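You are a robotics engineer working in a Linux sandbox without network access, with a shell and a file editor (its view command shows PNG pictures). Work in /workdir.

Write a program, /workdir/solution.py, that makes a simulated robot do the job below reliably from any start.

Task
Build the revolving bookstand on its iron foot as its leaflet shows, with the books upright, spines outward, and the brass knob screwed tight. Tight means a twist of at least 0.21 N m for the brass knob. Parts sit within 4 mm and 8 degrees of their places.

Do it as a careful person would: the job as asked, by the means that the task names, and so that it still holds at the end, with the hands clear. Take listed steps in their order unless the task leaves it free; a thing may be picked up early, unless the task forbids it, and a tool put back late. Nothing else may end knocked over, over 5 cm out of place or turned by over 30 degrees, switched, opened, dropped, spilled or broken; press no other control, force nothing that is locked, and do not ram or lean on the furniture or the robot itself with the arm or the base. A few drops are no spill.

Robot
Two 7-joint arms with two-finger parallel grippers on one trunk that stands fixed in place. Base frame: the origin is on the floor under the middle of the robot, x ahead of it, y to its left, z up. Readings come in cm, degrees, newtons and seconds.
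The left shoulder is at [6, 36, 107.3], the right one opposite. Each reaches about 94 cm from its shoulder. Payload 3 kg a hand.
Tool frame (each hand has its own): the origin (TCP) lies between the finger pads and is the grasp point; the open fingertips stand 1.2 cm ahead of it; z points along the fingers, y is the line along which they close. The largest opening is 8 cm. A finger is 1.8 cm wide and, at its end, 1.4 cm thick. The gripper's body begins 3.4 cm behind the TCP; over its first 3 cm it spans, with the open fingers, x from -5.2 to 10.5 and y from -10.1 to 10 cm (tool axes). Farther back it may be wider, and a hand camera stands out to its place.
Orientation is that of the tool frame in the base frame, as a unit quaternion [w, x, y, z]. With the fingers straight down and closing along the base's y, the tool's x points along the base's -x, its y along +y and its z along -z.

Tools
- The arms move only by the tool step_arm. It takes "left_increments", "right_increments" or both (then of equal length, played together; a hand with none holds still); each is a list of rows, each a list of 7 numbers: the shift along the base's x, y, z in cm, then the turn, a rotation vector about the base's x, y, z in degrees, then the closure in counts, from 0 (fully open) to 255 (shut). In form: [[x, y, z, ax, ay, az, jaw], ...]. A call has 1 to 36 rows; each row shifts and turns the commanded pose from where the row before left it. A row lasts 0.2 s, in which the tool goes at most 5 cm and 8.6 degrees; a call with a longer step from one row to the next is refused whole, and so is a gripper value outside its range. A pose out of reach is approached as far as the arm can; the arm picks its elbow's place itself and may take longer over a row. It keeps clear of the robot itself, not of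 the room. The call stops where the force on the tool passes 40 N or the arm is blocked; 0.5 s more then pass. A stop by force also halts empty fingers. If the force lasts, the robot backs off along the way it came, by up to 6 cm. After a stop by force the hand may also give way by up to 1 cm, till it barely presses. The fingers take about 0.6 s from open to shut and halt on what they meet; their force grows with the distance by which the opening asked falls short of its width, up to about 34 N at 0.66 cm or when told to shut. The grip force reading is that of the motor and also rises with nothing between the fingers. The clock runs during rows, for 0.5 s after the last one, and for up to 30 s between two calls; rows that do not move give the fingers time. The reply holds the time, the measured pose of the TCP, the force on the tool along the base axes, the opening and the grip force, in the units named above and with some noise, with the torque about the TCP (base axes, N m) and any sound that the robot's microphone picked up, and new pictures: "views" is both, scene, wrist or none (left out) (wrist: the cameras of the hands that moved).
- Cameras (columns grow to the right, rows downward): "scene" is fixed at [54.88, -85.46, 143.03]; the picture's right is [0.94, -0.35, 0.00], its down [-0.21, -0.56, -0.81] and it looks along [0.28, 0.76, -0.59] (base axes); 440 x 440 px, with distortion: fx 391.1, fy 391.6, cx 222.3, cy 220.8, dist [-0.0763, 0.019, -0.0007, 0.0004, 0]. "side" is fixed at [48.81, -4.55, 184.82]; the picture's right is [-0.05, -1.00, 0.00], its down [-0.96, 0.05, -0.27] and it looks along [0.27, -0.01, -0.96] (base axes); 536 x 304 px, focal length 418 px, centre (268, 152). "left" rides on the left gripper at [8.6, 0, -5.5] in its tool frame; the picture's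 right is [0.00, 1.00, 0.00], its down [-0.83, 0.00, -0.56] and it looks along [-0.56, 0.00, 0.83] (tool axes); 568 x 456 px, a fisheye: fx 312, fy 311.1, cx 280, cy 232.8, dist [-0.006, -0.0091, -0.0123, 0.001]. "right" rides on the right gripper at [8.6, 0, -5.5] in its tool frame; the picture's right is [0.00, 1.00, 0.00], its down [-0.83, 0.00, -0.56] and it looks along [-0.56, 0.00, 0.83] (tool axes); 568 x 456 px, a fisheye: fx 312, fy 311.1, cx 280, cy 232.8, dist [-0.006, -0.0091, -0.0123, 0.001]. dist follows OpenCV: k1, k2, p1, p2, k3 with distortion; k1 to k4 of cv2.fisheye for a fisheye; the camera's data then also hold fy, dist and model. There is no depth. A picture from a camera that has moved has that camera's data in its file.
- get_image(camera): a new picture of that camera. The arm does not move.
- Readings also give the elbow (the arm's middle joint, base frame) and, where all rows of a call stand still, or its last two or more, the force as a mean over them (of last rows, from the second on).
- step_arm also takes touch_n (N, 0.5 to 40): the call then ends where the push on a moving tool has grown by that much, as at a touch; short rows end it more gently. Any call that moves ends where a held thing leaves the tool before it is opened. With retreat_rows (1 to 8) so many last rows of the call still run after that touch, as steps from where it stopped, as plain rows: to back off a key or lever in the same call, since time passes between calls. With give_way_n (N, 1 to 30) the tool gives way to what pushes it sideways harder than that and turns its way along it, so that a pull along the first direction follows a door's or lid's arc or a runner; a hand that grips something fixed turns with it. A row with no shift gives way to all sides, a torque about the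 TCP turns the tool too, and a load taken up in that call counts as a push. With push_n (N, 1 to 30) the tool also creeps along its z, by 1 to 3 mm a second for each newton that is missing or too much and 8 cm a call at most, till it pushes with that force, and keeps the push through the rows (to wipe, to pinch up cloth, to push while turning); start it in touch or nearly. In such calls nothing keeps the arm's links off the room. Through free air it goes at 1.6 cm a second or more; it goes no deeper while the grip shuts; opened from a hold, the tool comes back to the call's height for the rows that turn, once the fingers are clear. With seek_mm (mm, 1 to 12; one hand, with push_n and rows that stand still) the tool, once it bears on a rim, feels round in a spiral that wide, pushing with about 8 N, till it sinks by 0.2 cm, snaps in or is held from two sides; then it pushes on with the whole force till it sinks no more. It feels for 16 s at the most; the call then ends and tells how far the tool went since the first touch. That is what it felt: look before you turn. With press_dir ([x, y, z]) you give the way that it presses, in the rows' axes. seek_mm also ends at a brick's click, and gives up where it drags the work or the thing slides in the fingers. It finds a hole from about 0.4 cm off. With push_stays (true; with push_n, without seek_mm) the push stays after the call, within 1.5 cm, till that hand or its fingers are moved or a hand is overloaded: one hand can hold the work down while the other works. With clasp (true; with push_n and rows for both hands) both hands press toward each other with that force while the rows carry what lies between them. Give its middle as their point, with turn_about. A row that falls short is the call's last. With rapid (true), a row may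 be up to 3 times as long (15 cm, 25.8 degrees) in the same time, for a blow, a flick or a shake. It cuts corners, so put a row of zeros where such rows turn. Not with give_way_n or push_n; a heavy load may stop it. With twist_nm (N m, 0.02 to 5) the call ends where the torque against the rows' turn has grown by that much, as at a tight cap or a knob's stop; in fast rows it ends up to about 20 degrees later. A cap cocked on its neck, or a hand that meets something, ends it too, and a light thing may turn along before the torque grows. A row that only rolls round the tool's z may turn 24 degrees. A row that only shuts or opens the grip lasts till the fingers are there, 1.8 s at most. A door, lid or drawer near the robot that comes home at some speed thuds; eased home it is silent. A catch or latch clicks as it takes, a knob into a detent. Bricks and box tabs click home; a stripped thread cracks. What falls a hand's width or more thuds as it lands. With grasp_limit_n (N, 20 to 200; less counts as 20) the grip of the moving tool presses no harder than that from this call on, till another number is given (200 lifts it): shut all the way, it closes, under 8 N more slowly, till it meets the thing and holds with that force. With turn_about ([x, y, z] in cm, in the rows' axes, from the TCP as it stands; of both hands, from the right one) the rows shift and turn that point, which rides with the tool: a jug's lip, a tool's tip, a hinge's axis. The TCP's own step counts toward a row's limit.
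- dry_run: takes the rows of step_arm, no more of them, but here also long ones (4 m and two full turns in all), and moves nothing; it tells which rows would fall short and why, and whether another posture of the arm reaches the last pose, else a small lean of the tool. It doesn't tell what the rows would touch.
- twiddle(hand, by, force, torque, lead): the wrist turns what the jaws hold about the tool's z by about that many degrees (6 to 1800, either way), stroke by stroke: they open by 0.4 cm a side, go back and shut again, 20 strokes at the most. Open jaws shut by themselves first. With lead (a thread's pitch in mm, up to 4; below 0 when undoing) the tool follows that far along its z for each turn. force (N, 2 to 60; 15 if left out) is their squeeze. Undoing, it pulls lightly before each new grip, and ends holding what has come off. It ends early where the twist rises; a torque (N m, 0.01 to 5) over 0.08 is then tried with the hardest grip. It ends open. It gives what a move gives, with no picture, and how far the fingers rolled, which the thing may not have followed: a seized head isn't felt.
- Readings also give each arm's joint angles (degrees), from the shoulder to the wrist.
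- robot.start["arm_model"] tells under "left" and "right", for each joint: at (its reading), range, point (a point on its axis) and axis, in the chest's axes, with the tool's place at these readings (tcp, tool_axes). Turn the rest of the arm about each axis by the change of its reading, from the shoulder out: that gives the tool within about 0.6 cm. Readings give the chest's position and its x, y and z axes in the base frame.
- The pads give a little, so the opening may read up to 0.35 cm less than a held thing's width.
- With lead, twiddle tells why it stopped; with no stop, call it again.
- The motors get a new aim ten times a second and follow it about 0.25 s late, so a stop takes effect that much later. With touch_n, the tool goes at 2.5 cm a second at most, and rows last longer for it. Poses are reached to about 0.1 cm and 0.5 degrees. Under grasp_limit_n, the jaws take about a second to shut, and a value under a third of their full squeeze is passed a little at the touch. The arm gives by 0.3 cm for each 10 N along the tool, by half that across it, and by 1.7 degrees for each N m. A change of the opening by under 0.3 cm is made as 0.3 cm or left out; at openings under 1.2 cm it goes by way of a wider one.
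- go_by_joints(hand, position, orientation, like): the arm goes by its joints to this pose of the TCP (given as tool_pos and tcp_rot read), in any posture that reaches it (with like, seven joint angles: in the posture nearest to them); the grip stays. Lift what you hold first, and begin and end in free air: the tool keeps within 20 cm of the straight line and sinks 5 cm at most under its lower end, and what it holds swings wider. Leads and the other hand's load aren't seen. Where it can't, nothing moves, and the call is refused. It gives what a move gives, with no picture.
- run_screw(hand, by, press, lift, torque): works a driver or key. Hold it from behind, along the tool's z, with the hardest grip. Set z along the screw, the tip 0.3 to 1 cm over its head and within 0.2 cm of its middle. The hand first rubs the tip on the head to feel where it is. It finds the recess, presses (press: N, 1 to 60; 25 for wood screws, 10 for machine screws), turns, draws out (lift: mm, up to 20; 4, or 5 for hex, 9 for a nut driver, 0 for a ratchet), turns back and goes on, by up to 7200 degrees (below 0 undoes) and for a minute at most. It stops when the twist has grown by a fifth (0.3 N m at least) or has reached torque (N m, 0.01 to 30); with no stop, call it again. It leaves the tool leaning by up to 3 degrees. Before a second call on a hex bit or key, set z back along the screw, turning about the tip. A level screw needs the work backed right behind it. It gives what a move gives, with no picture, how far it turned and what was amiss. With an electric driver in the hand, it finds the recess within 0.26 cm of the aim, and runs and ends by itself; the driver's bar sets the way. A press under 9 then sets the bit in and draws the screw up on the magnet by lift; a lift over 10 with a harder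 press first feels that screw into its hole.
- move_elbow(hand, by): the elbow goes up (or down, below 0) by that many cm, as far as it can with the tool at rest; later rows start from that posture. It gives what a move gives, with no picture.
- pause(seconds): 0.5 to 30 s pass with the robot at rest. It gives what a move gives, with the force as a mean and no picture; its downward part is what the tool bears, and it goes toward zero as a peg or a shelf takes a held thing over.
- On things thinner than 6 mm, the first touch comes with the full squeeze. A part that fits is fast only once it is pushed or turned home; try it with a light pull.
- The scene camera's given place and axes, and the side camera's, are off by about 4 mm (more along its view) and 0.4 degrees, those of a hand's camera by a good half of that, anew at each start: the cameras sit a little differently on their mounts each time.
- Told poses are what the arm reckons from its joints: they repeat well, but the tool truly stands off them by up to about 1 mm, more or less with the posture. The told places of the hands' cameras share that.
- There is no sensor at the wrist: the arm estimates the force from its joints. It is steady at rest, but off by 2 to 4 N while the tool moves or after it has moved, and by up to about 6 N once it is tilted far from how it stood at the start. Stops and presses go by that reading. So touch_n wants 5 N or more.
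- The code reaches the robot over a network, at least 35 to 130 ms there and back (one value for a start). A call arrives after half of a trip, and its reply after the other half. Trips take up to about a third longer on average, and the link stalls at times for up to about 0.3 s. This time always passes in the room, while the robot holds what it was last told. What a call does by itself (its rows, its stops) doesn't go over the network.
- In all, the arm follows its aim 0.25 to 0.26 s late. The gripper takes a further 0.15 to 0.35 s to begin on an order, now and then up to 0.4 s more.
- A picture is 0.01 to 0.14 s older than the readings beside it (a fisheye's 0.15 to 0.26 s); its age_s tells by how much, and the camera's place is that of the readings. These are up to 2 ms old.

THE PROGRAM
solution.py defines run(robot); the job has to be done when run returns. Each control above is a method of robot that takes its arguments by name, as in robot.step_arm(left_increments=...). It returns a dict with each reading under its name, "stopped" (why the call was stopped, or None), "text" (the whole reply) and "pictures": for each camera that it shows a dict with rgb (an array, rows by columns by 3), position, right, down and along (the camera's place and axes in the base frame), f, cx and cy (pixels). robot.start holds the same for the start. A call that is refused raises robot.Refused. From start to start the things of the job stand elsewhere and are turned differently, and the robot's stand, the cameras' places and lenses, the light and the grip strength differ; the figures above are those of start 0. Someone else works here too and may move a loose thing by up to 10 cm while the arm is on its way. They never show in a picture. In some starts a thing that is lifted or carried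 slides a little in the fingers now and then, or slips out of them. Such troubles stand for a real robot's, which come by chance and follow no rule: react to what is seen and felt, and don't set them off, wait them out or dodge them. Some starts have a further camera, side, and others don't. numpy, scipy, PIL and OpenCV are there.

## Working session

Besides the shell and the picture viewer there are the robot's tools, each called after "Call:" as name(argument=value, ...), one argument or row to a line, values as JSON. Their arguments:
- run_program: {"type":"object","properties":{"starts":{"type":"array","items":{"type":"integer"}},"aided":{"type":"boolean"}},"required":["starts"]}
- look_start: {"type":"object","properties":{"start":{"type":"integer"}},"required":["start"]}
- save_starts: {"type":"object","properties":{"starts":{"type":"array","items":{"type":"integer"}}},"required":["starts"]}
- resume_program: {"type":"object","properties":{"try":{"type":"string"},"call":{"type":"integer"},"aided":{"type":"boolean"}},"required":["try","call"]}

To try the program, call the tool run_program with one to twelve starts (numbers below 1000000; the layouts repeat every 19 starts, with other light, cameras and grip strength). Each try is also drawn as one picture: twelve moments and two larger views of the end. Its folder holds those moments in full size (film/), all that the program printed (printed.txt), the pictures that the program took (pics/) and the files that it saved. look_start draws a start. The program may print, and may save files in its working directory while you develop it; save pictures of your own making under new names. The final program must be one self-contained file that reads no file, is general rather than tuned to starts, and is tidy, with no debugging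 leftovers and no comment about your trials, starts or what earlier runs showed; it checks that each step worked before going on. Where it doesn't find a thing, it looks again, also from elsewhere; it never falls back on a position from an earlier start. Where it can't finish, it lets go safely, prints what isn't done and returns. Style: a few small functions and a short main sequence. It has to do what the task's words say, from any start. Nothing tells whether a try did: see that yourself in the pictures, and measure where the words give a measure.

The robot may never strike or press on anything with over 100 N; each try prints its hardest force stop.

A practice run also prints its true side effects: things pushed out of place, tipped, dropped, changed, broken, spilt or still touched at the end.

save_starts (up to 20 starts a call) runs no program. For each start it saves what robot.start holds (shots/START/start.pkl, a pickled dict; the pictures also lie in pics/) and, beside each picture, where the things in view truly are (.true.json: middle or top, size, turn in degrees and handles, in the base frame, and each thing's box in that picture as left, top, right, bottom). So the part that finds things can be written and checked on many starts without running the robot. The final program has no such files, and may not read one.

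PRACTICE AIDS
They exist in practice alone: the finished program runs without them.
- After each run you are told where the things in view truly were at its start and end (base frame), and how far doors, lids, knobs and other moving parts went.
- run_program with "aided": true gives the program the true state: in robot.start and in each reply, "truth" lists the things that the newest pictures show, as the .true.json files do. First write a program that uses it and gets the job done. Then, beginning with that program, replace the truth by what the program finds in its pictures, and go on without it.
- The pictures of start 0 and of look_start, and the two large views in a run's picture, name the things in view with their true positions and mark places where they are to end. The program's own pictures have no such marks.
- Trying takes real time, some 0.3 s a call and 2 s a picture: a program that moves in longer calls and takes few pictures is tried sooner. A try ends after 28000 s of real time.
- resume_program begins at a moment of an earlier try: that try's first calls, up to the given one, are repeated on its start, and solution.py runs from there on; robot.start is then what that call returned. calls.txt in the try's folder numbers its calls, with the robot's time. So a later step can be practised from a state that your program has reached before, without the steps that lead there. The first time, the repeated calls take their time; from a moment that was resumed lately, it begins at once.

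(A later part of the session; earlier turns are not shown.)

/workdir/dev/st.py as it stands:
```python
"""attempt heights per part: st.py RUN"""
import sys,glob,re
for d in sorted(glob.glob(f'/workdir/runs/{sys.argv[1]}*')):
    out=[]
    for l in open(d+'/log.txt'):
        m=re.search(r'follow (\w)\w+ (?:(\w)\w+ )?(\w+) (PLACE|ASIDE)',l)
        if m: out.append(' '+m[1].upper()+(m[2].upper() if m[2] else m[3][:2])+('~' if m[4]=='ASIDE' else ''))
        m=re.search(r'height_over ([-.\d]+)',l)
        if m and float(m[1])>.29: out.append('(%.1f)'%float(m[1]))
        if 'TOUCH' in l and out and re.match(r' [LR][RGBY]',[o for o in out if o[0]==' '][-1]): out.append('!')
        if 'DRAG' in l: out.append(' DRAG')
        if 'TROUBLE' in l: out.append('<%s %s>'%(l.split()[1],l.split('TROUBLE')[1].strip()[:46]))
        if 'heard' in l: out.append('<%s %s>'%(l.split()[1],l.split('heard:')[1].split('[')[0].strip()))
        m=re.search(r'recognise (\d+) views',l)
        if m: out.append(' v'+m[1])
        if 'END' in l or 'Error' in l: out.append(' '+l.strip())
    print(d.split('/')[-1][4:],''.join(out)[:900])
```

Call:
run_program(
  starts=[85,86,87,88,89,90],
  aided=true,
)

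```text
start 85: the program ran to its end; ended at 1377 s after 666 calls; force stops 0; side effects: none; picture: runs/054_start85/film.png
truly, at the start (base frame, cm): iron foot middle [77.8, -2.3, 77.4], turned -102.0 degrees; turning shelf middle [81.0, 15.0, 81.6], turned -88.0 degrees; divider panel middle [73.5, 29.5, 79.8], turned -90.0 degrees; divider panel middle [77.8, 29.5, 79.8], turned -90.0 degrees; divider panel middle [82.1, 29.5, 79.8], turned -90.0 degrees; divider panel middle [86.4, 29.5, 79.8], turned -90.0 degrees; corner post middle [73.5, -42.0, 80.1], turned -90.0 degrees; corner post middle [77.8, -42.0, 80.1], turned -90.0 degrees; corner post middle [82.1, -42.0, 80.1], turned -90.0 degrees; corner post middle [86.4, -42.0, 80.1], turned -90.0 degrees; red miniature book middle [58.0, -3.5, 78.7], turned 61.0 degrees; red miniature book middle [65.8, -35.2, 78.7], turned 99.0 degrees; blue miniature book middle [72.8, -28.7, 78.7], turned -77.0 degrees; blue miniature book middle [64.2, 27.8, 78.7], turned 114.0 degrees; yellow miniature book middle [66.8, 10.0, 78.7], turned -141.0 degrees; yellow miniature book middle [74.0, -19.5, 78.7], turned 157.0 degrees
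truly, at the end (base frame, cm): iron foot middle [68.5, 1.9, 77.4], turned 53.0 degrees; turning shelf middle [68.5, 1.8, 83.6], turned 45.0 degrees; divider panel middle [64.6, 4.3, 82.0], turned 135.0 degrees; divider panel middle [72.4, -0.5, 82.0], turned -45.0 degrees; divider panel middle [66.1, -2.0, 82.0], turned -135.0 degrees; divider panel middle [70.9, 5.7, 82.0], turned 45.0 degrees; corner post middle [68.4, -7.5, 82.1], turned -101.0 degrees; corner post middle [59.2, 1.9, 82.1], turned -9.0 degrees; corner post middle [68.6, 11.2, 82.1], turned 93.0 degrees; corner post middle [77.8, 1.8, 82.1], turned -146.0 degrees; red miniature book middle [62.3, 1.7, 82.1], turned -45.0 degrees; red miniature book middle [64.6, -0.6, 82.1], turned -44.0 degrees; blue miniature book middle [71.0, -2.0, 82.1], turned 45.0 degrees; blue miniature book middle [68.6, -4.3, 82.1], turned 46.0 degrees; yellow miniature book middle [72.3, 4.2, 82.1], turned 137.0 degrees; yellow miniature book middle [74.6, 2.1, 82.1], turned 138.0 degrees
Done.

start 86: the program ran to its end; ended at 1220 s after 595 calls; force stops 0; side effects: none; picture: runs/054_start86/film.png
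truly, at the start (base frame, cm): iron foot middle [84.2, -4.1, 77.4], turned 78.0 degrees; turning shelf middle [80.1, 22.7, 81.6], turned 92.0 degrees; divider panel middle [71.8, 35.1, 79.8], turned -89.0 degrees; divider panel middle [76.1, 35.2, 79.8], turned -89.0 degrees; divider panel middle [80.4, 35.2, 79.8], turned -89.0 degrees; divider panel middle [84.7, 35.3, 79.8], turned -89.0 degrees; corner post middle [73.1, -36.4, 80.1], turned -89.0 degrees; corner post middle [77.4, -36.3, 80.1], turned -89.0 degrees; corner post middle [81.7, -36.3, 80.1], turned -89.0 degrees; corner post middle [86.0, -36.2, 80.1], turned -89.0 degrees; red miniature book middle [57.9, 23.8, 78.7], turned -151.0 degrees; red miniature book middle [62.9, -27.1, 78.7], turned -89.0 degrees; blue miniature book middle [64.4, -15.0, 78.7], turned 73.0 degrees; blue miniature book middle [69.8, 11.0, 78.7], turned -92.0 degrees; yellow miniature book middle [63.6, -2.1, 78.7], turned 130.0 degrees; yellow miniature book middle [62.4, -37.5, 78.7], turned 75.0 degrees
truly, at the end (base frame, cm): iron foot middle [69.0, -2.0, 77.4], turned 45.0 degrees; turning shelf middle [69.0, -2.0, 83.6], turned 147.0 degrees; divider panel middle [70.5, 2.3, 82.0], turned 56.0 degrees; divider panel middle [73.3, -3.5, 82.0], turned 147.0 degrees; divider panel middle [64.6, -0.5, 82.0], turned 147.0 degrees; divider panel middle [67.5, -6.3, 82.0], turned 57.0 degrees; corner post middle [73.3, -29.7, 76.3], turned 172.0 degrees; corner post middle [59.9, -3.9, 82.1], turned 129.0 degrees; corner post middle [67.1, 7.1, 82.1], turned 103.0 degrees; corner post middle [78.1, -0.1, 82.1], turned -6.0 degrees; red miniature book middle [57.9, 23.8, 78.7], turned -151.0 degrees; red miniature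 book middle [71.0, 14.6, 78.7], turned -180.0 degrees; blue miniature book middle [64.4, -15.0, 78.7], turned 73.0 degrees; blue miniature book middle [67.4, -32.7, 78.7], turned 90.0 degrees; yellow miniature book middle [68.6, -21.3, 78.7], turned -60.0 degrees; yellow miniature book middle [62.4, -37.5, 78.7], turned 75.0 degrees
the blue book slipped out of the fingers
the blue book slipped out of the fingers
the post doesn't seem to sit in its place
the post slipped out of the fingers
the fingers missed the post
the fingers missed the post

start 87: the program ran to its end; ended at 1461 s after 701 calls; force stops 1, the hardest at 40 N; side effects: none; picture: runs/054_start87/film.png
truly, at the start (base frame, cm): iron foot middle [84.0, -2.8, 77.4], turned -119.0 degrees; turning shelf middle [81.4, 19.3, 81.6], turned -89.0 degrees; divider panel middle [74.0, 33.9, 79.8], turned -91.0 degrees; divider panel middle [78.3, 33.9, 79.8], turned -91.0 degrees; divider panel middle [82.6, 33.8, 79.8], turned -91.0 degrees; divider panel middle [86.9, 33.8, 79.8], turned -91.0 degrees; corner post middle [73.3, -37.6, 80.1], turned -91.0 degrees; corner post middle [77.6, -37.6, 80.1], turned -91.0 degrees; corner post middle [81.9, -37.7, 80.1], turned -91.0 degrees; corner post middle [86.2, -37.7, 80.1], turned -91.0 degrees; red miniature book middle [59.4, 14.7, 78.7], turned -59.0 degrees; red miniature book middle [63.4, -28.0, 78.7], turned -91.0 degrees; blue miniature book middle [63.5, -16.0, 78.7], turned -91.0 degrees; blue miniature book middle [62.4, 25.7, 78.7], turned 5.0 degrees; yellow miniature book middle [70.8, -2.7, 78.7], turned 178.0 degrees; yellow miniature book middle [66.1, -36.0, 78.7], turned -4.0 degrees
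truly, at the end (base frame, cm): iron foot middle [69.1, -2.1, 77.4], turned 179.0 degrees; turning shelf middle [69.1, -2.1, 83.6], turned -126.0 degrees; divider panel middle [64.8, -0.4, 82.0], turned -35.0 degrees; divider panel middle [73.3, -3.8, 82.0], turned -35.0 degrees; divider panel middle [67.4, -6.3, 82.0], turned -126.0 degrees; divider panel middle [70.8, 2.2, 82.0], turned 55.0 degrees; corner post middle [70.6, -11.3, 82.1], turned -40.0 degrees; corner post middle [59.9, -3.6, 82.1], turned 28.0 degrees; corner post middle [67.6, 7.2, 82.1], turned 164.0 degrees; corner post middle [78.3, -0.6, 82.1], turned -139.0 degrees; red miniature book middle [72.4, 0.8, 82.1], turned 144.0 degrees; red miniature book middle [75.0, -1.1, 82.1], turned 145.0 degrees; blue miniature book middle [68.0, 3.9, 82.1], turned -126.0 degrees; blue miniature book middle [66.0, 1.3, 82.1], turned -125.0 degrees; yellow miniature book middle [63.0, -3.1, 82.1], turned -36.0 degrees; yellow miniature book middle [65.6, -5.0, 82.1], turned -35.0 degrees
the fingers missed the knob
Done.

start 88: the program ran to its end; ended at 1512 s after 746 calls; force stops 0; side effects: none; picture: runs/054_start88/film.png
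truly, at the start (base frame, cm): iron foot middle [83.0, 0.1, 77.4], turned 0.0 degrees; turning shelf middle [80.0, 18.9, 81.6], turned -88.0 degrees; divider panel middle [72.6, 33.4, 79.8], turned -90.0 degrees; divider panel middle [76.9, 33.4, 79.8], turned -90.0 degrees; divider panel middle [81.2, 33.4, 79.8], turned -90.0 degrees; divider panel middle [85.5, 33.3, 79.8], turned -90.0 degrees; corner post middle [72.0, -38.1, 80.1], turned -90.0 degrees; corner post middle [76.3, -38.1, 80.1], turned -90.0 degrees; corner post middle [80.6, -38.1, 80.1], turned -90.0 degrees; corner post middle [84.9, -38.2, 80.1], turned -90.0 degrees; red miniature book middle [60.6, 3.3, 78.7], turned 131.0 degrees; red miniature book middle [68.0, -19.8, 78.7], turned 0.0 degrees; blue miniature book middle [62.2, -16.5, 78.7], turned -90.0 degrees; blue miniature book middle [63.2, 33.5, 78.7], turned 10.0 degrees; yellow miniature book middle [67.9, 8.9, 78.7], turned -43.0 degrees; yellow miniature book middle [65.6, -30.8, 78.7], turned -176.0 degrees
truly, at the end (base frame, cm): iron foot middle [68.5, 0.0, 77.4], turned -109.0 degrees; turning shelf middle [68.5, 0.0, 83.6], turned 138.0 degrees; divider panel middle [70.6, 4.0, 82.0], turned 48.0 degrees; divider panel middle [64.4, 2.1, 82.0], turned 139.0 degrees; divider panel middle [72.5, -2.2, 82.0], turned -42.0 degrees; divider panel middle [66.4, -4.1, 82.0], turned -131.0 degrees; corner post middle [77.8, 0.5, 82.1], turned -167.0 degrees; corner post middle [69.1, -9.3, 82.1], turned -48.0 degrees; corner post middle [59.2, -0.6, 82.1], turned -47.0 degrees; corner post middle [67.9, 9.2, 82.1], turned -168.0 degrees; red miniature book middle [64.9, -2.7, 82.1], turned -41.0 degrees; red miniature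 book middle [62.6, -0.5, 82.1], turned -41.0 degrees; blue miniature book middle [69.0, -6.2, 82.1], turned 49.0 degrees; blue miniature book middle [71.1, -3.7, 82.1], turned 49.0 degrees; yellow miniature book middle [74.6, 0.5, 82.1], turned 139.0 degrees; yellow miniature book middle [72.2, 2.6, 82.1], turned 139.0 degrees
the fingers met something on their way to the knob
the fingers missed the knob
Done.

start 89: the program ran to its end; ended at 1893 s after 1034 calls; force stops 0; side effects: none; picture: runs/054_start89/film.png
truly, at the start (base frame, cm): iron foot middle [82.1, -7.0, 77.4], turned -173.0 degrees; turning shelf middle [79.5, 14.9, 81.6], turned 16.0 degrees; divider panel middle [75.1, 29.5, 79.8], turned -90.0 degrees; divider panel middle [79.4, 29.5, 79.8], turned -90.0 degrees; divider panel middle [83.7, 29.4, 79.8], turned -90.0 degrees; divider panel middle [88.0, 29.4, 79.8], turned -90.0 degrees; corner post middle [75.0, -42.0, 80.1], turned -90.0 degrees; corner post middle [79.3, -42.0, 80.1], turned -90.0 degrees; corner post middle [83.6, -42.1, 80.1], turned -90.0 degrees; corner post middle [87.9, -42.1, 80.1], turned -90.0 degrees; red miniature book middle [65.1, 13.5, 78.7], turned -90.0 degrees; red miniature book middle [65.0, -32.5, 78.7], turned -90.0 degrees; blue miniature book middle [63.3, -20.0, 78.7], turned 75.0 degrees; blue miniature book middle [60.8, 27.6, 78.7], turned 157.0 degrees; yellow miniature book middle [60.3, 1.3, 78.7], turned 46.0 degrees; yellow miniature book middle [65.0, -38.5, 78.7], turned -90.0 degrees
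truly, at the end (base frame, cm): iron foot middle [68.4, -1.1, 77.4], turned -120.0 degrees; turning shelf middle [68.4, -1.1, 83.6], turned 57.0 degrees; divider panel middle [72.7, -2.6, 82.0], turned -33.0 degrees; divider panel middle [64.0, 0.4, 82.0], turned 147.0 degrees; divider panel middle [66.9, -5.4, 82.0], turned -123.0 degrees; divider panel middle [69.8, 3.2, 82.0], turned 57.0 degrees; corner post middle [70.3, -10.2, 82.1], turned 91.0 degrees; corner post middle [59.2, -3.1, 82.1], turned 165.0 degrees; corner post middle [66.4, 8.0, 82.1], turned -107.0 degrees; corner post middle [77.4, 0.8, 82.1], turned -74.0 degrees; red miniature book middle [74.4, 0.3, 82.1], turned 147.0 degrees; red miniature book middle [71.6, 2.1, 82.1], turned 147.0 degrees; blue miniature book middle [66.9, 4.8, 82.1], turned -123.0 degrees; blue miniature book middle [65.3, 2.1, 82.1], turned -123.0 degrees; yellow miniature book middle [62.3, -2.6, 82.1], turned -33.0 degrees; yellow miniature book middle [65.1, -4.2, 82.1], turned -31.0 degrees
the foot slipped out of the fingers
the knob doesn't go into its place
the knob doesn't go into its place
Done.

start 90: the program ran to its end; ended at 3586 s after 1501 calls; force stops 0; side effects: none; picture: runs/054_start90/film.png
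truly, at the start (base frame, cm): iron foot middle [74.0, -4.6, 77.4], turned 165.0 degrees; turning shelf middle [81.0, 15.0, 81.6], turned -88.0 degrees; divider panel middle [73.5, 29.5, 79.8], turned -90.0 degrees; divider panel middle [77.8, 29.5, 79.8], turned -90.0 degrees; divider panel middle [82.1, 29.5, 79.8], turned -90.0 degrees; divider panel middle [86.4, 29.5, 79.8], turned -90.0 degrees; corner post middle [73.5, -42.0, 80.1], turned -90.0 degrees; corner post middle [77.8, -42.0, 80.1], turned -90.0 degrees; corner post middle [82.1, -42.0, 80.1], turned -90.0 degrees; corner post middle [86.4, -42.0, 80.1], turned -90.0 degrees; red miniature book middle [65.0, 18.9, 78.7], turned 122.0 degrees; red miniature book middle [61.3, -32.4, 78.7], turned -177.0 degrees; blue miniature book middle [63.5, -20.5, 78.7], turned -90.0 degrees; blue miniature book middle [61.9, 30.3, 78.7], turned -22.0 degrees; yellow miniature book middle [60.7, 0.5, 78.7], turned 36.0 degrees; yellow miniature book middle [68.1, -37.5, 78.7], turned 173.0 degrees
truly, at the end (base frame, cm): iron foot middle [69.1, -2.1, 77.4], turned -76.0 degrees; turning shelf middle [69.1, -2.1, 83.6], turned -120.0 degrees; divider panel middle [64.7, -0.7, 82.1], turned 150.0 degrees; divider panel middle [73.5, -3.4, 82.0], turned -30.0 degrees; divider panel middle [67.8, -6.5, 82.0], turned -120.0 degrees; divider panel middle [70.4, 2.3, 82.0], turned 60.0 degrees; corner post middle [71.5, -11.1, 82.1], turned 78.0 degrees; corner post middle [61.2, -2.7, 82.2], turned -21.0 degrees; corner post middle [70.6, 12.9, 75.6], turned 170.0 degrees; corner post middle [80.9, 14.5, 75.6], turned 180.0 degrees; red miniature book middle [72.1, 1.1, 82.1], turned 150.0 degrees; red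 miniature book middle [74.9, -0.4, 82.1], turned 152.0 degrees; blue miniature book middle [66.2, 4.5, 82.1], turned -116.0 degrees; blue miniature book middle [65.8, 1.1, 82.1], turned -121.0 degrees; yellow miniature book middle [63.4, -3.7, 82.1], turned -30.0 degrees; yellow miniature book middle [66.2, -5.4, 82.1], turned -29.0 degrees
the top doesn't go into its place
the left hand didn't get through (stopped in row 15 (left hand): the force on the tool changed by as much as was asked; the commanded pose now lies on the row's line, as far along as the tool got)
the right hand didn't get through (out of reach)
```

```bash
cd /workdir; cp -rl runs/054_* keep/ ; python3 dev/st.py 054; cat /tmp/rall_c.txt
```

```text
start85  v12 LY~ Rfo~ RR~ Lsh LB~ RG~ LY~ Ldi Ldi Ldi(0.8) Ldi Rpo Rpo Rpo Rpo RB RB RR RR LG~ LG LG LY LY v12 Rto Rkn(0.8) v12 1377 c666 END cpu 85 pics 173
start86  v12 LG~ RB~<c54 the blue book slipped out of the fingers> v12 RB~<c93 the blue book slipped out of the fingers> v12 RB~ Lkn~ LY~ Rfo~ Lsh LG~ RR~ RY~ Ldi Ldi Ldi(0.9)(0.9)(0.9)(1.0) Ldi Rpo(1.0) Rpo Rpo<c455 the post doesn't seem to sit in its place> v12 Rpo<c494 the post slipped out of the fingers> v12 v16 Rpo~<c545 the fingers missed the post> v12 v16 Rpo~<c595 the fingers missed the post> 1220 c595 END cpu 193 pics 179
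start87  v12 RY~ RG~ Lkn~<c66 the fingers missed the knob> v12 Lkn~ Rfo~ Lsh LB~ LR~ Ldi Ldi Ldi Ldi Rpo Rpo Rpo Rpo LB LB LR LR RG RG RY RY~ RY v12 Rto Lkn(0.8) v12 1461 c701 END cpu 101 pics 184
start88  v12 LY~ RR~ Lfo~ Lsh LG~ RY~ LB~ Ldi(1.0) Ldi(1.0) Ldi Ldi Rpo Rpo Rpo Rpo RB RB RR RR LG LG LY LY v12 Rto Rkn~ Rkn<c622 the fingers met something on their way to the > v12 Rkn<c658 the fingers missed the knob> v12 Rkn(0.7) v12 1512 c746 END cpu 97 pics 201
start89  v12 LR~ RY~ Rfo~<c72 the foot slipped out of the fingers> v12 Rfo~ Lsh LB~ LG~ RR~ LR~ Ldi Ldi Ldi(0.5)(0.5)(0.5)(0.5)(0.3)(0.3)(1.1) Ldi(0.5)(0.5)(0.5)(0.5)(1.1)(1.1)(1.1)(1.1) Rpo Rpo Rpo Rpo LB LB LR LR RG RG RY RY v12 Rto Rkn(1.3)(1.3)(1.3)(1.3)(1.3)(1.3)(1.3)(1.3)(1.3)(1.3)<c823 the knob doesn't go into its place> v12 Rkn(1.1)(1.4)(1.4)(1.3)(1.3)(1.3)(1.3)(1.3)(1.3)(1.3)<c941 the knob doesn't go into its place><c945 thud> v12 Rkn(0.8) v12 1893 c1034 END cpu 116 pics 282
start90  v12 RY~ LG~ Rfo~ Lsh LB~ LR~ Ldi Ldi Ldi Ldi Rpo Rpo Rpo Rpo LB LB LR LR RG RG~ RG RY RY v12 Rto(1.8)(1.9)(1.8)(1.8)(1.8)(1.8)(1.8)(2.0)(1.8)(2.2)<c654 the top doesn't go into its place> v12 v57 v69 v81 v85 Lpo~ DRAG<c957 the left hand didn't get through (stopped in r> v12 v65 v77 v81 v85 Rpo~<c1244 the right hand didn't get through (out of reac> v12 v69 3581 c1501 END cpu 1872 pics 421
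570 fails 38 hits 55 cpu 1984
book flat 26 hops 2.8 F 1 53:0 H 7 38:2 51:29 55:8 55:11
book flat-near 30 hops 2.8 F 2 44:20 46:29 H 9 43:3 47:7 48:22 50:18
book lean 4 hops 2.2 F 0 H 1 55:3
book lean-near 15 hops 3.1 F 0 H 2 39:15 47:10
book off 6 hops 0.0 F 6 39:0 39:24 41:10 42:24 47:13 51:13 H 0
book up-near 74 hops 1.3 F 0 H 2 45:24 47:1
divider flat 12 hops 2.9 F 1 42:6 H 2 43:12 49:17
divider flat-high-near 3 hops 2.7 F 0 H 1 53:27
divider flat-near 10 hops 2.8 F 2 41:4 42:18 H 3 38:1 39:10 46:27
divider lean 8 hops 4.4 F 1 42:13 H 1 51:1
divider lean-near 17 hops 2.8 F 3 39:3 48:1 55:0 H 6 41:22 41:27 50:5 50:19
divider off 1 hops 0.0 F 1 48:10 H 0
divider up-high-near 18 hops 0.9 F 2 49:23 51:9 H 0
knob up-near 3 hops 1.0 F 1 50:9 H 0
post flat 28 hops 1.9 F 1 43:0 H 7 38:8 42:22 49:1 50:21
post flat-high-near 2 hops 3.5 F 0 H 1 47:2
post flat-near 28 hops 1.3 F 9 38:16 43:16 43:27 44:0 45:13 46:6 H 7 38:14 38:17 38:26 45:18
post lean 10 hops 1.6 F 0 H 2 38:15 48:24
post lean-near 10 hops 1.6 F 1 45:0 H 2 39:22 46:15
post off 2 hops 0.0 F 2 40:6 42:11 H 0
post off-near 2 hops 0.0 F 2 46:11 52:22 H 0
shelf up-high 4 hops 1.0 F 0 H 2 44:13 45:2
top lean-near 16 hops 2.8 F 1 40:27 H 0
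top off 1 hops 0.0 F 1 50:15 H 0
top off-near 1 hops 0.0 F 1 47:4 H 0
[(('carry', 'unreachable', 'roll'), 29), (('carry', 'unreachable'), 23), (('carry', 'load', 'post', 'book'), 12), (('carry', 'load', 'post', 'shelf'), 11), (('pick', 'unreachable', 'roll'), 10), (('pick', 'unreachable'), 7), (('carry', 'hand', 'mat'), 3), (('drag', 'hand', 'book'), 3), (('pick', 'hand', 'mat'), 3), (('pick', 'hand', 'book'), 3), (('pick', 'hand', 'divider'), 2), (('carry', 'load', 'shelf', 'foot'), 2), (('carry', 'load', 'post', 'top'), 2), (('carry', 'load', 'book', 'book'), 1), (('carry', 'hand', 'divider'), 1), (('insert', 'unreachable', 'roll'), 1), (('release', 'unreachable', 'roll'), 1), (('carry', 'hand', 'book'), 1), (('drag', 'unreachable'), 1), (('carry', 'load', '
```

```bash
cd /workdir && grep -n "follow right top" runs/054_start90/log.txt | head -1; awk '/follow right top/{f=1} f' runs/054_start90/log.txt | head -60 | sed 's/  */ /g' | cut -c1-170
```

```text
271:1102 c568 follow right top PLACE cost -11.1 [87.87 -28.84 74.91 y159.8 t0.1] -> [69.14 -1.94 86.86 y57.5 t0.0]
1102 c568 follow right top PLACE cost -11.1 [87.87 -28.84 74.91 y159.8 t0.1] -> [69.14 -1.94 86.86 y57.5 t0.0]
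1117 c571 -> confirm shelf [69.09 -1.92 76.86 y57.5 t0.0] s0.64/64 T[-0.01 0.07 -0.07]
1117 c571 pick w4.0 s4.0 g[0. 0. 2.4]
1125 c575 -> confirm top [87.86 -28.92 74.90 y160.0 t0.1] s0.66/79 
1130 c577 -> pick True o3.98 [87.82 -28.99 77.29 y159.8 t14.8]
1131 c579 -> look_at_load s0.69/63 dhold [-0.02 0.11 0. -0.4 -0.07 -0. ]
1138 c581 insert 
1138 c582 -> look_at_load s0.78/64 dhold [-0.05 0.14 -0. -0.17 -0.73 0.27]
1138 c582 -> sight shelf [68.64 -2.36 76.86 y58.3 t0.0] s0.75/11 T[-0.46 -0.37 -0.07] | rel [0.64 -0.11 4.09 y-0.9 t0.9]
1139 c584 -> look_at_load s0.78/64 dhold [-0.01 0.13 -0. -0.08 -0.7 0.4 ]
1139 c584 -> sight shelf [68.64 -2.36 76.86 y58.3 t0.0] s0.00/0 T[-0.46 -0.37 -0.07] | rel [0.03 -0.04 3.73 y-0.1 t0.1]
1141 c585 * r 2 row 1 (right hand): TOUCH [68.76, -2.38, 92.63] F [0.0, -0.7, -3.4] o 3.98
1144 c588 -> steer err [-0. -0.02 -0.04 -0.22 0.15 0.14]
1146 c589 * r 12 row 6 (right hand): TOUCH [68.66, -2.33, 91.08] F [1.9, 4.1, 0.1] o 3.98
1146 c590 -> height_over 1.84
1148 c592 -> look_at_load s0.78/64 dhold [-0.04 0.15 -0. 0.05 -1. 0.37]
1148 c592 -> sight shelf [68.64 -2.36 76.86 y58.3 t0.0] s0.00/0 T[-0.46 -0.27 -0.07] | rel [-0.03 -0.01 2.42 y-0.1 t0.4]
1153 c597 -> steer err [-0.04 -0. 0.03 0.08 -0.25 0.06]
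1155 c598 * r 12 row 5 (right hand): TOUCH [68.76, -2.41, 91.12] F [1.0, -1.2, 0.6] o 3.98
1155 c599 -> height_over 1.87
1157 c601 -> look_at_load s0.79/64 dhold [-0.05 0.13 -0. -0.01 -0.94 0.38]
1157 c601 -> sight shelf [68.64 -2.36 76.86 y58.3 t0.0] s0.00/0 T[-0.46 -0.27 -0.07] | rel [0.04 -0.03 2.50 y-0.1 t0.3]
1160 c603 -> steer err [-0.01 0.01 -0.03 0.14 0.19 -0.49]
1161 c604 * r 12 row 5 (right hand): TOUCH [68.64, -2.36, 91.07] F [2.2, 2.7, -0.5] o 3.98
1161 c605 -> height_over 1.81
1163 c607 -> look_at_load s0.82/65 dhold [-0.05 0.17 0. -0.12 -0.88 0.45]
1163 c607 -> sight shelf [68.64 -2.36 76.86 y58.3 t0.0] s0.00/0 T[-0.46 -0.27 -0.07] | rel [-0.03 0.06 2.50 y0.4 t0.2]
1169 c612 -> steer err [ 0.06 0.02 0.03 -0.24 0.16 0.04]
1170 c613 * r 12 row 4 (right hand): TOUCH [68.63, -2.41, 91.09] F [-0.2, -0.3, -0.8] o 3.98
1170 c614 -> height_over 1.83
1172 c616 -> look_at_load s0.79/64 dhold [-0.03 0.14 0. -0.05 -0.99 0.37]
1172 c616 -> sight shelf [68.64 -2.36 76.86 y58.3 t0.0] s0.00/0 T[-0.46 -0.27 -0.07] | rel [-0.02 0.06 2.54 y-0.0 t0.3]
1175 c618 -> steer err [-0.02 0.01 -0.02 0.16 0.13 0.02]
1176 c619 * r 12 row 4 (right hand): TOUCH [68.71, -2.43, 91.09] F [-0.8, -0.1, -0.7] o 3.98
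1176 c620 -> height_over 1.84
1178 c622 -> look_at_load s0.82/63 dhold [-0.03 0.12 0.01 -0.11 -0.81 0.33]
1178 c622 -> sight shelf [68.64 -2.36 76.86 y58.3 t0.0] s0.00/0 T[-0.46 -0.27 -0.07] | rel [-0.04 -0.06 2.44 y0.0 t0.3]
1184 c627 -> steer err [-0.02 0.04 0.05 -0.07 0.19 0.16]
1185 c628 * r 12 row 5 (right hand): TOUCH [68.73, -2.46, 91.08] F [1.3, 0.1, -0.4] o 3.98
1185 c629 -> height_over 1.82
1188 c631 -> look_at_load s0.81/64 dhold [-0.04 0.13 0.01 -0.07 -0.73 0.24]
1188 c631 -> sight shelf [68.64 -2.36 76.86 y58.3 t0.0] s0.00/0 T[-0.46 -0.27 -0.07] | rel [-0.04 -0.09 2.50 y-0.1 t0.2]
1190 c633 -> steer err [-0.02 0.01 -0.03 0. 0.16 0.06]
1192 c634 * r 12 row 5 (right hand): TOUCH [68.74, -2.34, 91.06] F [2.5, 1.1, -1.0] o 3.98
1192 c635 -> height_over 1.80
1193 c637 -> look_at_load s0.68/62 dhold [ 0. 0.15 -0.17 -0.05 -3.09 -0.01]
1193 c637 -> sight shelf [68.14 -2.89 76.86 y58.1 t0.0] s0.74/8 T[-0.97 -0.79 -0.07] | rel [0.79 -0.18 2.46 y0.4 t2.4]
1195 c638 * r 2 row 2 (right hand): TOUCH [68.65, -2.42, 91.58] F [0.9, 1.5, -4.0] o 3.98
1196 c639 * r 2 row 2 (right hand): TOUCH [68.54, -2.4, 91.71] F [1.3, 1.6, -4.1] o 3.98
1196 c639 -> steer err [-0.29 -0.45 -0.48 -1.27 0.74 -0.31]
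1197 c640 * r 12 row 5 (right hand): TOUCH [68.6, -2.4, 91.07] F [-0.8, 1.2, 1.3] o 3.98
1197 c641 -> height_over 1.99
1200 c643 -> look_at_load s0.64/62 dhold [-0.14 0.15 0.02 -0.14 -2.77 0.09]
1200 c643 -> sight shelf [67.66 -2.85 76.86 y57.8 t0.0] s0.82/14 T[-1.44 -0.76 -0.07] | rel [0.92 -0.48 2.31 y0.4 t1.1]
1201 c644 * r 2 row 1 (right hand): TOUCH [68.49, -2.33, 91.64] F [2.9, 2.6, -0.9] o 3.98
1202 c645 * r 2 row 2 (right hand): TOUCH [68.35, -2.47, 91.72] F [2.9, 2.7, -2.8] o 3.98
1202 c645 -> steer err [-0.75 -0.45 -0.27 -0.84 0.62 -0.67]
1204 c646 * r 12 row 6 (right hand): TOUCH [68.32, -2.35, 91.09] F [0.9, 3.8, -1.1] o 3.98
1204 c647 -> height_over 1.79
1206 c649 -> look_at_load s0.76/62 dhold [-0.26 0.14 0. 0.02 -3.97 0. ]
```

```bash
cd /workdir && awk '/follow right top/{f=1} f' runs/054_start89/log.txt | grep -v "steer\|height_over" | head -32 | sed 's/  */ /g' | cut -c1-150; for s in 85 87 88; do grep -A40 "knob PLACE" runs/054_start$s/log.txt | grep "sight\|look_at" | tail -2 | sed 's/  */ /g' | cut -c1-150; done
```

```text
1266 c714 follow right top PLACE cost -11.5 [83.71 -25.58 74.89 y68.0 t0.1] -> [68.34 -1.10 86.84 y58.9 t0.1]
1280 c717 -> confirm shelf [68.32 -1.03 76.84 y59.0 t0.1] s0.63/78 T[ 0.02 0.08 -0.08]
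1280 c717 pick w4.0 s4.0 g[0. 0. 2.4]
1287 c721 -> confirm top [83.63 -25.58 74.89 y68.1 t0.1] s0.64/95 
1291 c723 -> pick True o3.94 [83.70 -25.59 77.30 y68.2 t0.2]
1292 c725 -> look_at_load s0.78/89 dhold [-0.05 -0.01 0.01 0.26 0.04 0.03]
1300 c727 insert 
1300 c728 -> look_at_load s0.78/91 dhold [-0.07 0.03 0.01 0.17 0.04 0.18]
1300 c728 -> sight shelf [68.37 -1.02 76.84 y59.1 t0.1] s0.75/36 T[ 0.07 0.09 -0.08] | rel [-0.03 0.09 4.22 y-0.2 t0.4]
1302 c730 -> look_at_load s0.77/91 dhold [-0.07 0.03 0.01 0.17 0.03 0.09]
1302 c730 -> sight shelf [68.38 -1.04 76.84 y59.0 t0.1] s0.69/37 T[ 0.08 0.07 -0.08] | rel [0.02 -0.01 3.87 y0.2 t0.2]
1311 c738 -> confirm top [68.37 -1.01 86.84 y58.9 t0.1] s0.77/94 
1311 c738 follow right knob PLACE cost -10.2 [55.03 -23.95 73.89 y22.3 t1.6] -> [68.38 -1.00 89.01 y73.9 t0.1]
1311 c738 pick w3.0 s3.0 g[0. 0. 1.35]
1317 c742 -> confirm knob [55.10 -23.82 73.89 y22.6 t1.6] s0.54/26 
1322 c744 -> pick True o2.75 [55.17 -23.72 75.41 y22.8 t1.9]
1322 c744 screw_on 
1323 c746 -> look_at_load s0.48/18 dhold [ 0.06 0.1 -0.12 0.03 -2.59 0.08]
1333 c748 insert 
1333 c749 -> look_at_load s0.61/19 dhold [ 0.17 0.14 -0.12 -0.12 -1.31 0.1 ]
1333 c749 -> sight shelf [68.92 -1.52 76.84 y59.7 t0.1] s0.50/11 T[ 0.63 -0.41 -0.08] | rel [0.23 0.71 2.21 y164.3 t1.4]
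1334 c751 -> look_at_load s0.66/18 dhold [ 0.13 0.13 -0.11 -0.17 -2.42 0.07]
1334 c751 -> sight shelf [68.89 -1.51 76.84 y58.9 t0.1] s0.69/35 T[ 0.59 -0.4 -0.08] | rel [-0.02 0.04 1.86 y166.0 t0.8]
1337 c753 * r 8 row 3 (right hand): TOUCH [68.67, -1.59, 91.7] F [-1.3, -0.6, 2.6] o 2.75
1338 c756 -> look_at_load s0.61/20 dhold [ 0.1 0.15 -0.11 -0.21 -2.85 0.09]
1338 c756 -> sight shelf [68.93 -1.45 76.84 y58.9 t0.1] s0.55/18 T[ 0.63 -0.34 -0.08] | rel [-0.06 0.02 1.68 y165.0 t0.5]
1342 c759 * r 8 row 4 (right hand): TOUCH [68.76, -1.58, 91.72] F [-0.2, -0.3, 2.4] o 2.75
1344 c762 -> look_at_load s0.60/20 dhold [ 0.08 0.17 -0.11 -0.23 -3.05 0.1 ]
1344 c762 -> sight shelf [68.93 -1.48 76.84 y58.9 t0.1] s0.49/17 T[ 0.64 -0.37 -0.08] | rel [0.02 -0.04 1.75 y165.0 t0.2]
1349 c767 * r 8 row 4 (right hand): TOUCH [68.69, -1.49, 91.7] F [0.6, 0.1, 2.4] o 2.75
1351 c770 -> look_at_load s0.62/19 dhold [ 0.16 0.17 -0.12 -0.34 -1.57 0.09]
1351 c770 -> sight shelf [68.79 -1.44 76.84 y58.8 t0.1] s0.65/34 T[ 0.39 -0.33 -0.08] | rel [0.13 -0.08 1.73 y165.5 t1.2]
1130 c619 -> look_at_load s0.65/21 dhold [-0.03 0.09 0. -0.06 1.22 -0.01]
1130 c619 -> sight shelf [68.44 1.88 76.89 y-131.0 t0.0] s0.69/40 T[ 0.04 -0.12 -0.04] | rel [0.05 -0.10 1.83 y-0.4 t0.4]
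1202 c657 -> look_at_load s0.53/20 dhold [ 0.04 0.13 0. -0.1 1.26 -0.03]
1202 c657 -> sight shelf [68.94 -2.13 76.87 y57.0 t0.1] s0.71/38 T[-0.05 0.07 -0.05] | rel [-0.06 0.03 1.73 y14.6 t0.6]
1246 c700 -> look_at_load s0.70/19 dhold [ 0.1 0.12 -0. -0.02 1.21 0. ]
1246 c700 -> sight shelf [68.57 0.01 76.89 y-129.3 t0.1] s0.80/38 T[ 0.06 0.01 -0.04] | rel [-0.09 0.09 1.76 y-0.6 t0.2]
```

```bash
cd /workdir && cat src/c_vision.py
```

```text
# ---------------------------------------------------------------- seeing

def hidden(eye, points, pose, boxes, margin=-0.04):
    """Which points the boxes, given in the frame of pose, hide from the eye."""
    back = inverse(pose)
    start = carry_points(back, eye[None])
    rays = (carry_points(back, points) - start + 1e-9)[:, None]
    low, high = ((boxes[:, 0] + side * (boxes[:, 1] + margin) - start) / rays for side in (-1, 1))
    enter, leave = np.minimum(low, high).max(-1), np.maximum(low, high).min(-1)
    return ((enter < leave) & (enter < 1) & (enter > 0)).any(1)


class View:
    """A picture of a hand's fisheye camera."""

    def __init__(self, picture, arm):
        self.arm, self.hand, self.fingers = arm, arm.pose, hand_boxes(arm.opening)
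        self.rgb = np.asarray(picture["rgb"])
        self.focus, self.centre = np.array([picture["f"], picture["fy"]]), np.array([picture["cx"], picture["cy"]])
        self.angles = np.linspace(0, 1.25, 200)
        self.radii = self.angles * np.polyval([*picture["dist"][::-1], 1], self.angles ** 2)
        left, _, right = np.linalg.svd(np.array([picture["right"], picture["down"], picture["along"]]).T)
        self.told = shift(*picture["position"])
        self.told[:3, :3] = left @ right
        self.smooth = cv2.GaussianBlur(self.rgb.astype(np.float32), (0, 0), 0.7)
        self.slopes = [cv2.Scharr(self.smooth, -1, *order, scale=1 / 32) for order in ((1, 0), (0, 1))]
        self.faint = 2 + 0.025 * cv2.GaussianBlur(self.smooth.max(2), (0, 0), 3)
        self.explained = np.zeros(self.faint.shape, np.uint8)

    @property
    def camera(self):
        return self.told @ self.arm.mount

    @property
    def eye(self):
        return self.camera[:3, 3]

    def project(self, points):
        local = (points - self.eye) @ self.camera[:3, :3]
        radius = np.interp(np.arctan2(length(local[:, :2]), local[:, 2]), self.angles, self.radii)
        return self.centre + self.focus * unit(local[:, :2]) * radius[:, None]

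    def rays(self, pixels):
        flat = (pixels - self.centre) / self.focus
        angle = np.interp(length(flat), self.radii, self.angles)
        return np.c_[unit(flat) * np.sin(angle)[:, None], np.cos(angle)] @ self.camera[:3, :3].T

    def shows(self, points, parts=()):
        """Which points are in the picture, near enough, and behind neither the hand nor the parts."""
        pixels, eye = self.project(points), self.eye
        shown = ((pixels > 4) & (pixels < np.array(self.rgb.shape[1::-1]) - 5)).all(1)
        shown &= (length((pixels - self.centre) / self.focus) < 1.02) & (length(points - eye) < 55)
        shown[shown] = ~hidden(eye, points[shown], self.hand, self.fingers, 0.08)
        for part in parts:
            if shown.any() and length(np.cross(unit(points[shown] - eye), part.middle() - eye)).min() < part.shape.radius + 2:
                shown[shown] = ~hidden(eye, points[shown], part.pose, part.shape.cores)
        return shown

    def explain(self, parts, width=3):
        """Mark the edges of these parts, so that they don't count for any other."""
        self.explained[:] = 0
        for index, _, points, tangents, weights in visible_edges(parts, [self], ()):
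            ends = [self.project(carry_points(parts[index].pose, points + side * weights[:, None] * tangents))
                    for side in (-0.6, 0.6)]
            cv2.polylines(self.explained, np.int32(np.round(np.stack(ends, 1))), False, 1, width)

    def unexplained(self, pixels):
        return self.explained[tuple(np.round(pixels).astype(int).T[::-1])] == 0

    def edge_pixels(self):
        """The pixels on edges, but for the hand's, and the picture's slope at each."""
        slope_x, slope_y = (np.int16(16 * slope / self.faint[..., None]) for slope in self.slopes)
        rows, columns = np.nonzero(cv2.Canny(slope_x, slope_y, 6, 12, L2gradient=True))
        pixels, slopes = np.c_[columns, rows], np.stack([slope_x[rows, columns], slope_y[rows, columns]], -1) / 16
        keep = self.shows(self.eye + 25 * self.rays(pixels))
        return pixels[keep], slopes[np.arange(len(rows)), length(slopes).argmax(1)][keep]

    def white(self):
        """The colour of the pale mat in this light."""
        spots = np.insert(GRID[40:140:5, 80:340:5], 2, MAT, axis=2).reshape(-1, 3)
        colours = self.colours(spots[self.shows(spots)])
        colours = colours[(colours.max(1) < 250) & (colours.max(1) > 60)]
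        if len(colours) < 20:
            return np.ones(3)
        colours /= colours.mean(1, keepdims=True)
        return np.median(colours[colours[:, 2] >= np.median(colours[:, 2])], 0)

    def colours(self, points):
        return self.sample(self.smooth, self.project(points)[:, None])[:, 0] if len(points) else np.zeros((0, 3))

    @staticmethod
    def sample(image, pixels):
        return cv2.remap(image, pixels.astype(np.float32), None, cv2.INTER_CUBIC, borderMode=cv2.BORDER_REPLICATE)

    def find_edges(self, points, tangents, reach):
        """Seek each edge within reach pixels: normals, offsets along them, pixel sizes, clearness from 0 to 1."""
        normals = unit(np.cross(points - self.eye, tangents))
        pixels = self.project(points)
        along = unit(self.project(points + 0.01 * tangents) - pixels)
        across = along[:, ::-1] * [1, -1]
        size = 0.01 / dot(self.project(points + 0.01 * normals) - pixels, across)
        steps = np.arange(-reach - 1, reach + 2)
        line = pixels[:, None] + steps[:, None] * across[:, None]
        slopes = np.stack([sum(self.sample(slope, line + k * along[:, None]) for k in (-1.5, 0, 1.5)) / 3
                           for slope in self.slopes], -1)
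        strength, skew = (length(dot(slopes, way[:, None, None])) for way in (across, along))
        clear = np.clip((strength - skew) / self.sample(self.faint, pixels[:, None]), 0, None)[:, 1:-1] ** 2
        before, here, after = strength[:, :-2], strength[:, 1:-1], strength[:, 2:]
        clear = clear / (1 + clear) * (here > before) * (here >= after)
        offsets = steps[1:-1] + (before - after) / np.minimum(2 * (before + after - 2 * here), -1e-6)
        best = np.arange(len(points)), np.argmax(clear / (1 + (offsets / (0.7 * reach)) ** 2), 1)
        return normals, np.where(clear[best] > 0, offsets[best], 0) * size, np.abs(size), clear[best]


# How far a part may have shifted and turned, along and about x, y and z.
RESTING = (1, 1, 0.003, 0.02, 0.02, 10)
LOOSE = (1, 1, 1, 10, 10, 10)
SEATED = (0.3, 0.3, 0.003, 0.02, 0.02, 0.3)
LEANING = (0.01, 0.01, 0.003, 0.2, 0.2, 0.1)
MOUNT_PLAY = (0.1, 0.1, 0.2, 0.15, 0.15, 0.15)


def stiffness_of(play, pose, frame):
    """What holds a pose where it is, if it has that play along the frame's axes and about its origin."""
    change = np.eye(6)
    if frame is not None:
        change[:3, 3:] = np.radians(np.cross(np.eye(3), frame[:3, 3] - pose[:3, 3]).T)
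        change = linalg.block_diag(frame[:3, :3].T, frame[:3, :3].T) @ change
    return change.T / np.square(play) @ change


def balanced(found, total):
    """The share of the edges that was found, as a geometric mean over their directions: a part isn't
    borne out by one long line that happens to run along it."""
    share, prior = np.trace(found) / (np.trace(total) + 2), 0.03 * np.trace(total) + 0.5
    return np.cbrt(np.linalg.det(found + prior * share * np.eye(3)) / np.linalg.det(total + prior * np.eye(3)))


def fit(parts, views, scene=(), play=RESTING, frame=None, reaches=(5, 4, 3, 2, 2), calibrate=False):
    """Move the parts till their edges lie on those in the views, and rate how many of them do.

    With calibrate the cameras' mounts are fitted too."""
    arms = list({view.arm.side: view.arm for view in views}.values()) if calibrate else []
    starts = [part.pose for part in parts] + [np.eye(4)] * len(arms)
    stiffness = linalg.block_diag(*[stiffness_of(play, part.pose, frame) for part in parts],
                                  *[stiffness_of(MOUNT_PLAY, arm.mount, None) for arm in arms])
    for step, reach in enumerate(reaches):
        if step in (0, len(reaches) - 2):
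            seen = visible_edges(parts, views, scene)
        now = [part.pose for part in parts] + [arm.mount for arm in arms]
        matrix, pull = stiffness.copy(), stiffness @ np.concatenate(list(map(step_between, now, starts)))
        found, total = np.zeros((2, len(parts), 3, 3))
        for index, view, points, tangents, weights in seen:
            pose = parts[index].pose
            points = carry_points(pose, points)
            normals, offsets, size, clear = view.find_edges(points, tangents @ pose[:3, :3].T, reach)
            slopes, slots = np.c_[normals, np.radians(np.cross(points - pose[:3, 3], normals))], 6 * index + np.arange(6)
            if calibrate:
                told = view.told[:3, :3]
                slopes = np.c_[slopes, -normals @ told, -np.radians(np.cross(points - view.eye, normals)) @ told]
                slots = np.r_[slots, 6 * (len(parts) + arms.index(view.arm)) + np.arange(6)]
            trust = weights * clear / (0.5 * size) ** 2 / (1 + (offsets / (0.3 * reach * size)) ** 2)
            matrix[np.ix_(slots, slots)] += slopes.T * trust @ slopes
            pull[slots] += slopes.T * trust @ offsets
            found[index] += tangents.T * weights * clear * np.exp(-(offsets / (size + 0.04)) ** 2) @ tangents
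            total[index] += tangents.T * weights @ tangents
        steps = np.linalg.solve(matrix, pull).reshape(-1, 6)
        for index, part in enumerate(parts):
            part.pose = nudged(part.pose, steps[index])
            part.support, part.seen = balanced(found[index], total[index]), np.trace(total[index])
        for arm, change in zip(arms, steps[len(parts):]):
            arm.mount = nudged(arm.mount, change)


def refit(part, guesses, views, scene, play=RESTING, frame=None, bias=0.03):
    """Fit the part from each of the guessed poses; a later guess wins only if it is better by the bias."""
    trials = [part.twin(pose) for pose in guesses]
    for trial in trials:
        fit([trial], views, [other for other in scene if other is not part], play, frame)
    best = max(trials, key=lambda trial: trial.support + bias * (trial is trials[0]))
    part.pose, part.support, part.seen = best.pose, best.support, best.seen


def visible_edges(parts, views, scene):
    """For each part and view, the edges to be seen, in the part's own frame."""
    seen = []
    for (index, part), view in itertools.product(enumerate(parts), views):
        points, tangents, weights = part.shape.outline(part.pose, view.eye)
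        shown = view.shows(points, dict.fromkeys([*parts, *scene]))
        shown[shown] = view.unexplained(view.project(points[shown]))
        if shown.any():
            back = inverse(part.pose)
            seen.append((index, view, carry_points(back, points[shown]), tangents[shown] @ back[:3, :3].T, weights[shown]))
    return seen


CORNER, CELL, CELLS = np.array([50.0, -60.0]), 0.25, (200, 420)
GRID = CORNER + CELL * np.stack(np.indices(CELLS), -1)


def cells_of(points):
    index = np.round((points[..., :2] - CORNER) / CELL).astype(int)
    return tuple(np.clip(index[..., k], 0, CELLS[k] - 1) for k in (0, 1))


class Sweep:
    """Where, on each level over the bench, the views agree on an edge: one map for each level
    direction, and a last one for upright edges."""

    BINS = 12

    def __init__(self, views, known):
        self.levels = {}
        votes = [self.votes(view, known) for view in views]
        self.eyes, self.rays, self.bins, self.weights = map(np.concatenate, zip(*votes))
        spots = np.insert(GRID[::4, ::4], 2, MAT + 4, axis=2)
        cover = sum(view.shows(spots.reshape(-1, 3)) for view in views).reshape(spots.shape[:2])
        self.cover = cv2.resize(cv2.blur(np.float32(np.maximum(cover, 3)), (7, 7)), CELLS[::-1])

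    def votes(self, view, known):
        """The view's edge pixels that no known part explains."""
        view.explain(known)
        pixels, slopes = view.edge_pixels
        rays, beside = view.rays(pixels), view.rays(pixels + unit(slopes[:, ::-1] * [1, -1]))
        keep = (rays[:, 2] < -0.45) & view.unexplained(pixels)
        rays, beside = (-ray[keep] / ray[keep, 2:] for ray in (rays, beside))
        clear = dot(slopes, slopes)[keep]
        weights = length(beside - rays) * clear / (0.7 + clear)
        upright = (length(np.cross(unit(beside - rays), unit(rays * [1, 1, 0]))) < 0.2) & (length(rays[:, :2]) > 0.2)
        rays, bins = np.r_[rays, rays[upright]], np.r_[self.bin(beside - rays), np.full(upright.sum(), self.BINS)]
        return np.tile(view.eye, (len(rays), 1)), rays, bins, np.r_[weights, 1.5 * weights[upright]]

    def bin(self, directions):
        level = np.round(np.arctan2(directions[:, 1], directions[:, 0]) / np.pi * self.BINS).astype(int) % self.BINS
        return np.where(np.abs(directions[:, 2]) > 0.97, self.BINS, level)

    def level(self, index):
        if index not in self.levels:
            drop = self.eyes[:, 2] - index * CELL
            size = (self.BINS + 1, *CELLS)
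            cells = np.ravel_multi_index((self.bins, *cells_of(self.eyes + self.rays * drop[:, None])), size)
            votes = np.bincount(cells, self.weights * drop / CELL, np.prod(size)).reshape(size)
            votes = np.pad(np.float32(votes[:, 1:-1, 1:-1]), ((0, 0), (1, 1), (1, 1))) / self.cover
            votes[:-1] += 0.6 * (np.roll(votes[:-1], 1, 0) + np.roll(votes[:-1], -1, 0))
            votes = np.array([cv2.GaussianBlur(v, (0, 0), 0.7) - cv2.GaussianBlur(v, (0, 0), 3) for v in votes])
            self.levels[index] = np.int8(120 * np.tanh(3 * votes))
        return self.levels[index]

    def score(self, shape, pose):
        """How well the shape's edges meet the votes, with the pose shifted to each cell."""
        tangents = shape.tangents @ pose[:3, :3].T
        facing = np.maximum(shape.one_face @ pose[2, :3], shape.other_face @ pose[2, :3])
        smooth = np.where(np.abs(tangents[:, 2]) > 0.9, 0.02, 0.3) * (np.abs(facing) < 0.4)
        weights = shape.weights * np.where(shape.sharp, np.clip(0.4 + facing, 0, 1), smooth)
        picks = np.searchsorted(np.cumsum(weights), (np.arange(100) + 0.5) / 100 * weights.sum())
        cells = np.round(carry_points(pose, shape.points[picks]) / CELL).astype(int)
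        total = np.zeros(CELLS, np.int16)
        for (x, y, z), direction in zip(cells, self.bin(tangents[picks])):
            total[max(-x, 0):CELLS[0] - x, max(-y, 0):CELLS[1] - y] += (
                self.level(z)[direction, max(x, 0):CELLS[0] + x, max(y, 0):CELLS[1] + y])
        return total

    def proposals(self, parts, poses, count):
        """The best places for a group of parts, lying as in one of the poses."""
        best, which = np.zeros(CELLS, np.int16), np.zeros(CELLS, int)
        for index, pose in enumerate(poses):
            score = sum(self.score(part.shape, pose @ part.pose) // len(parts) for part in parts)
            which[score > best] = index
            best = np.maximum(best, score)
        peaks = np.argwhere((best == ndimage.maximum_filter(best, 7)) & (best > 0) & (GRID[..., 0] < TABLE_BACK))
        peaks = peaks[np.argsort(-best[tuple(peaks.T)])[:count]]
        return [shift(*GRID[i, j]) @ poses[which[i, j]] for i, j in peaks]
```

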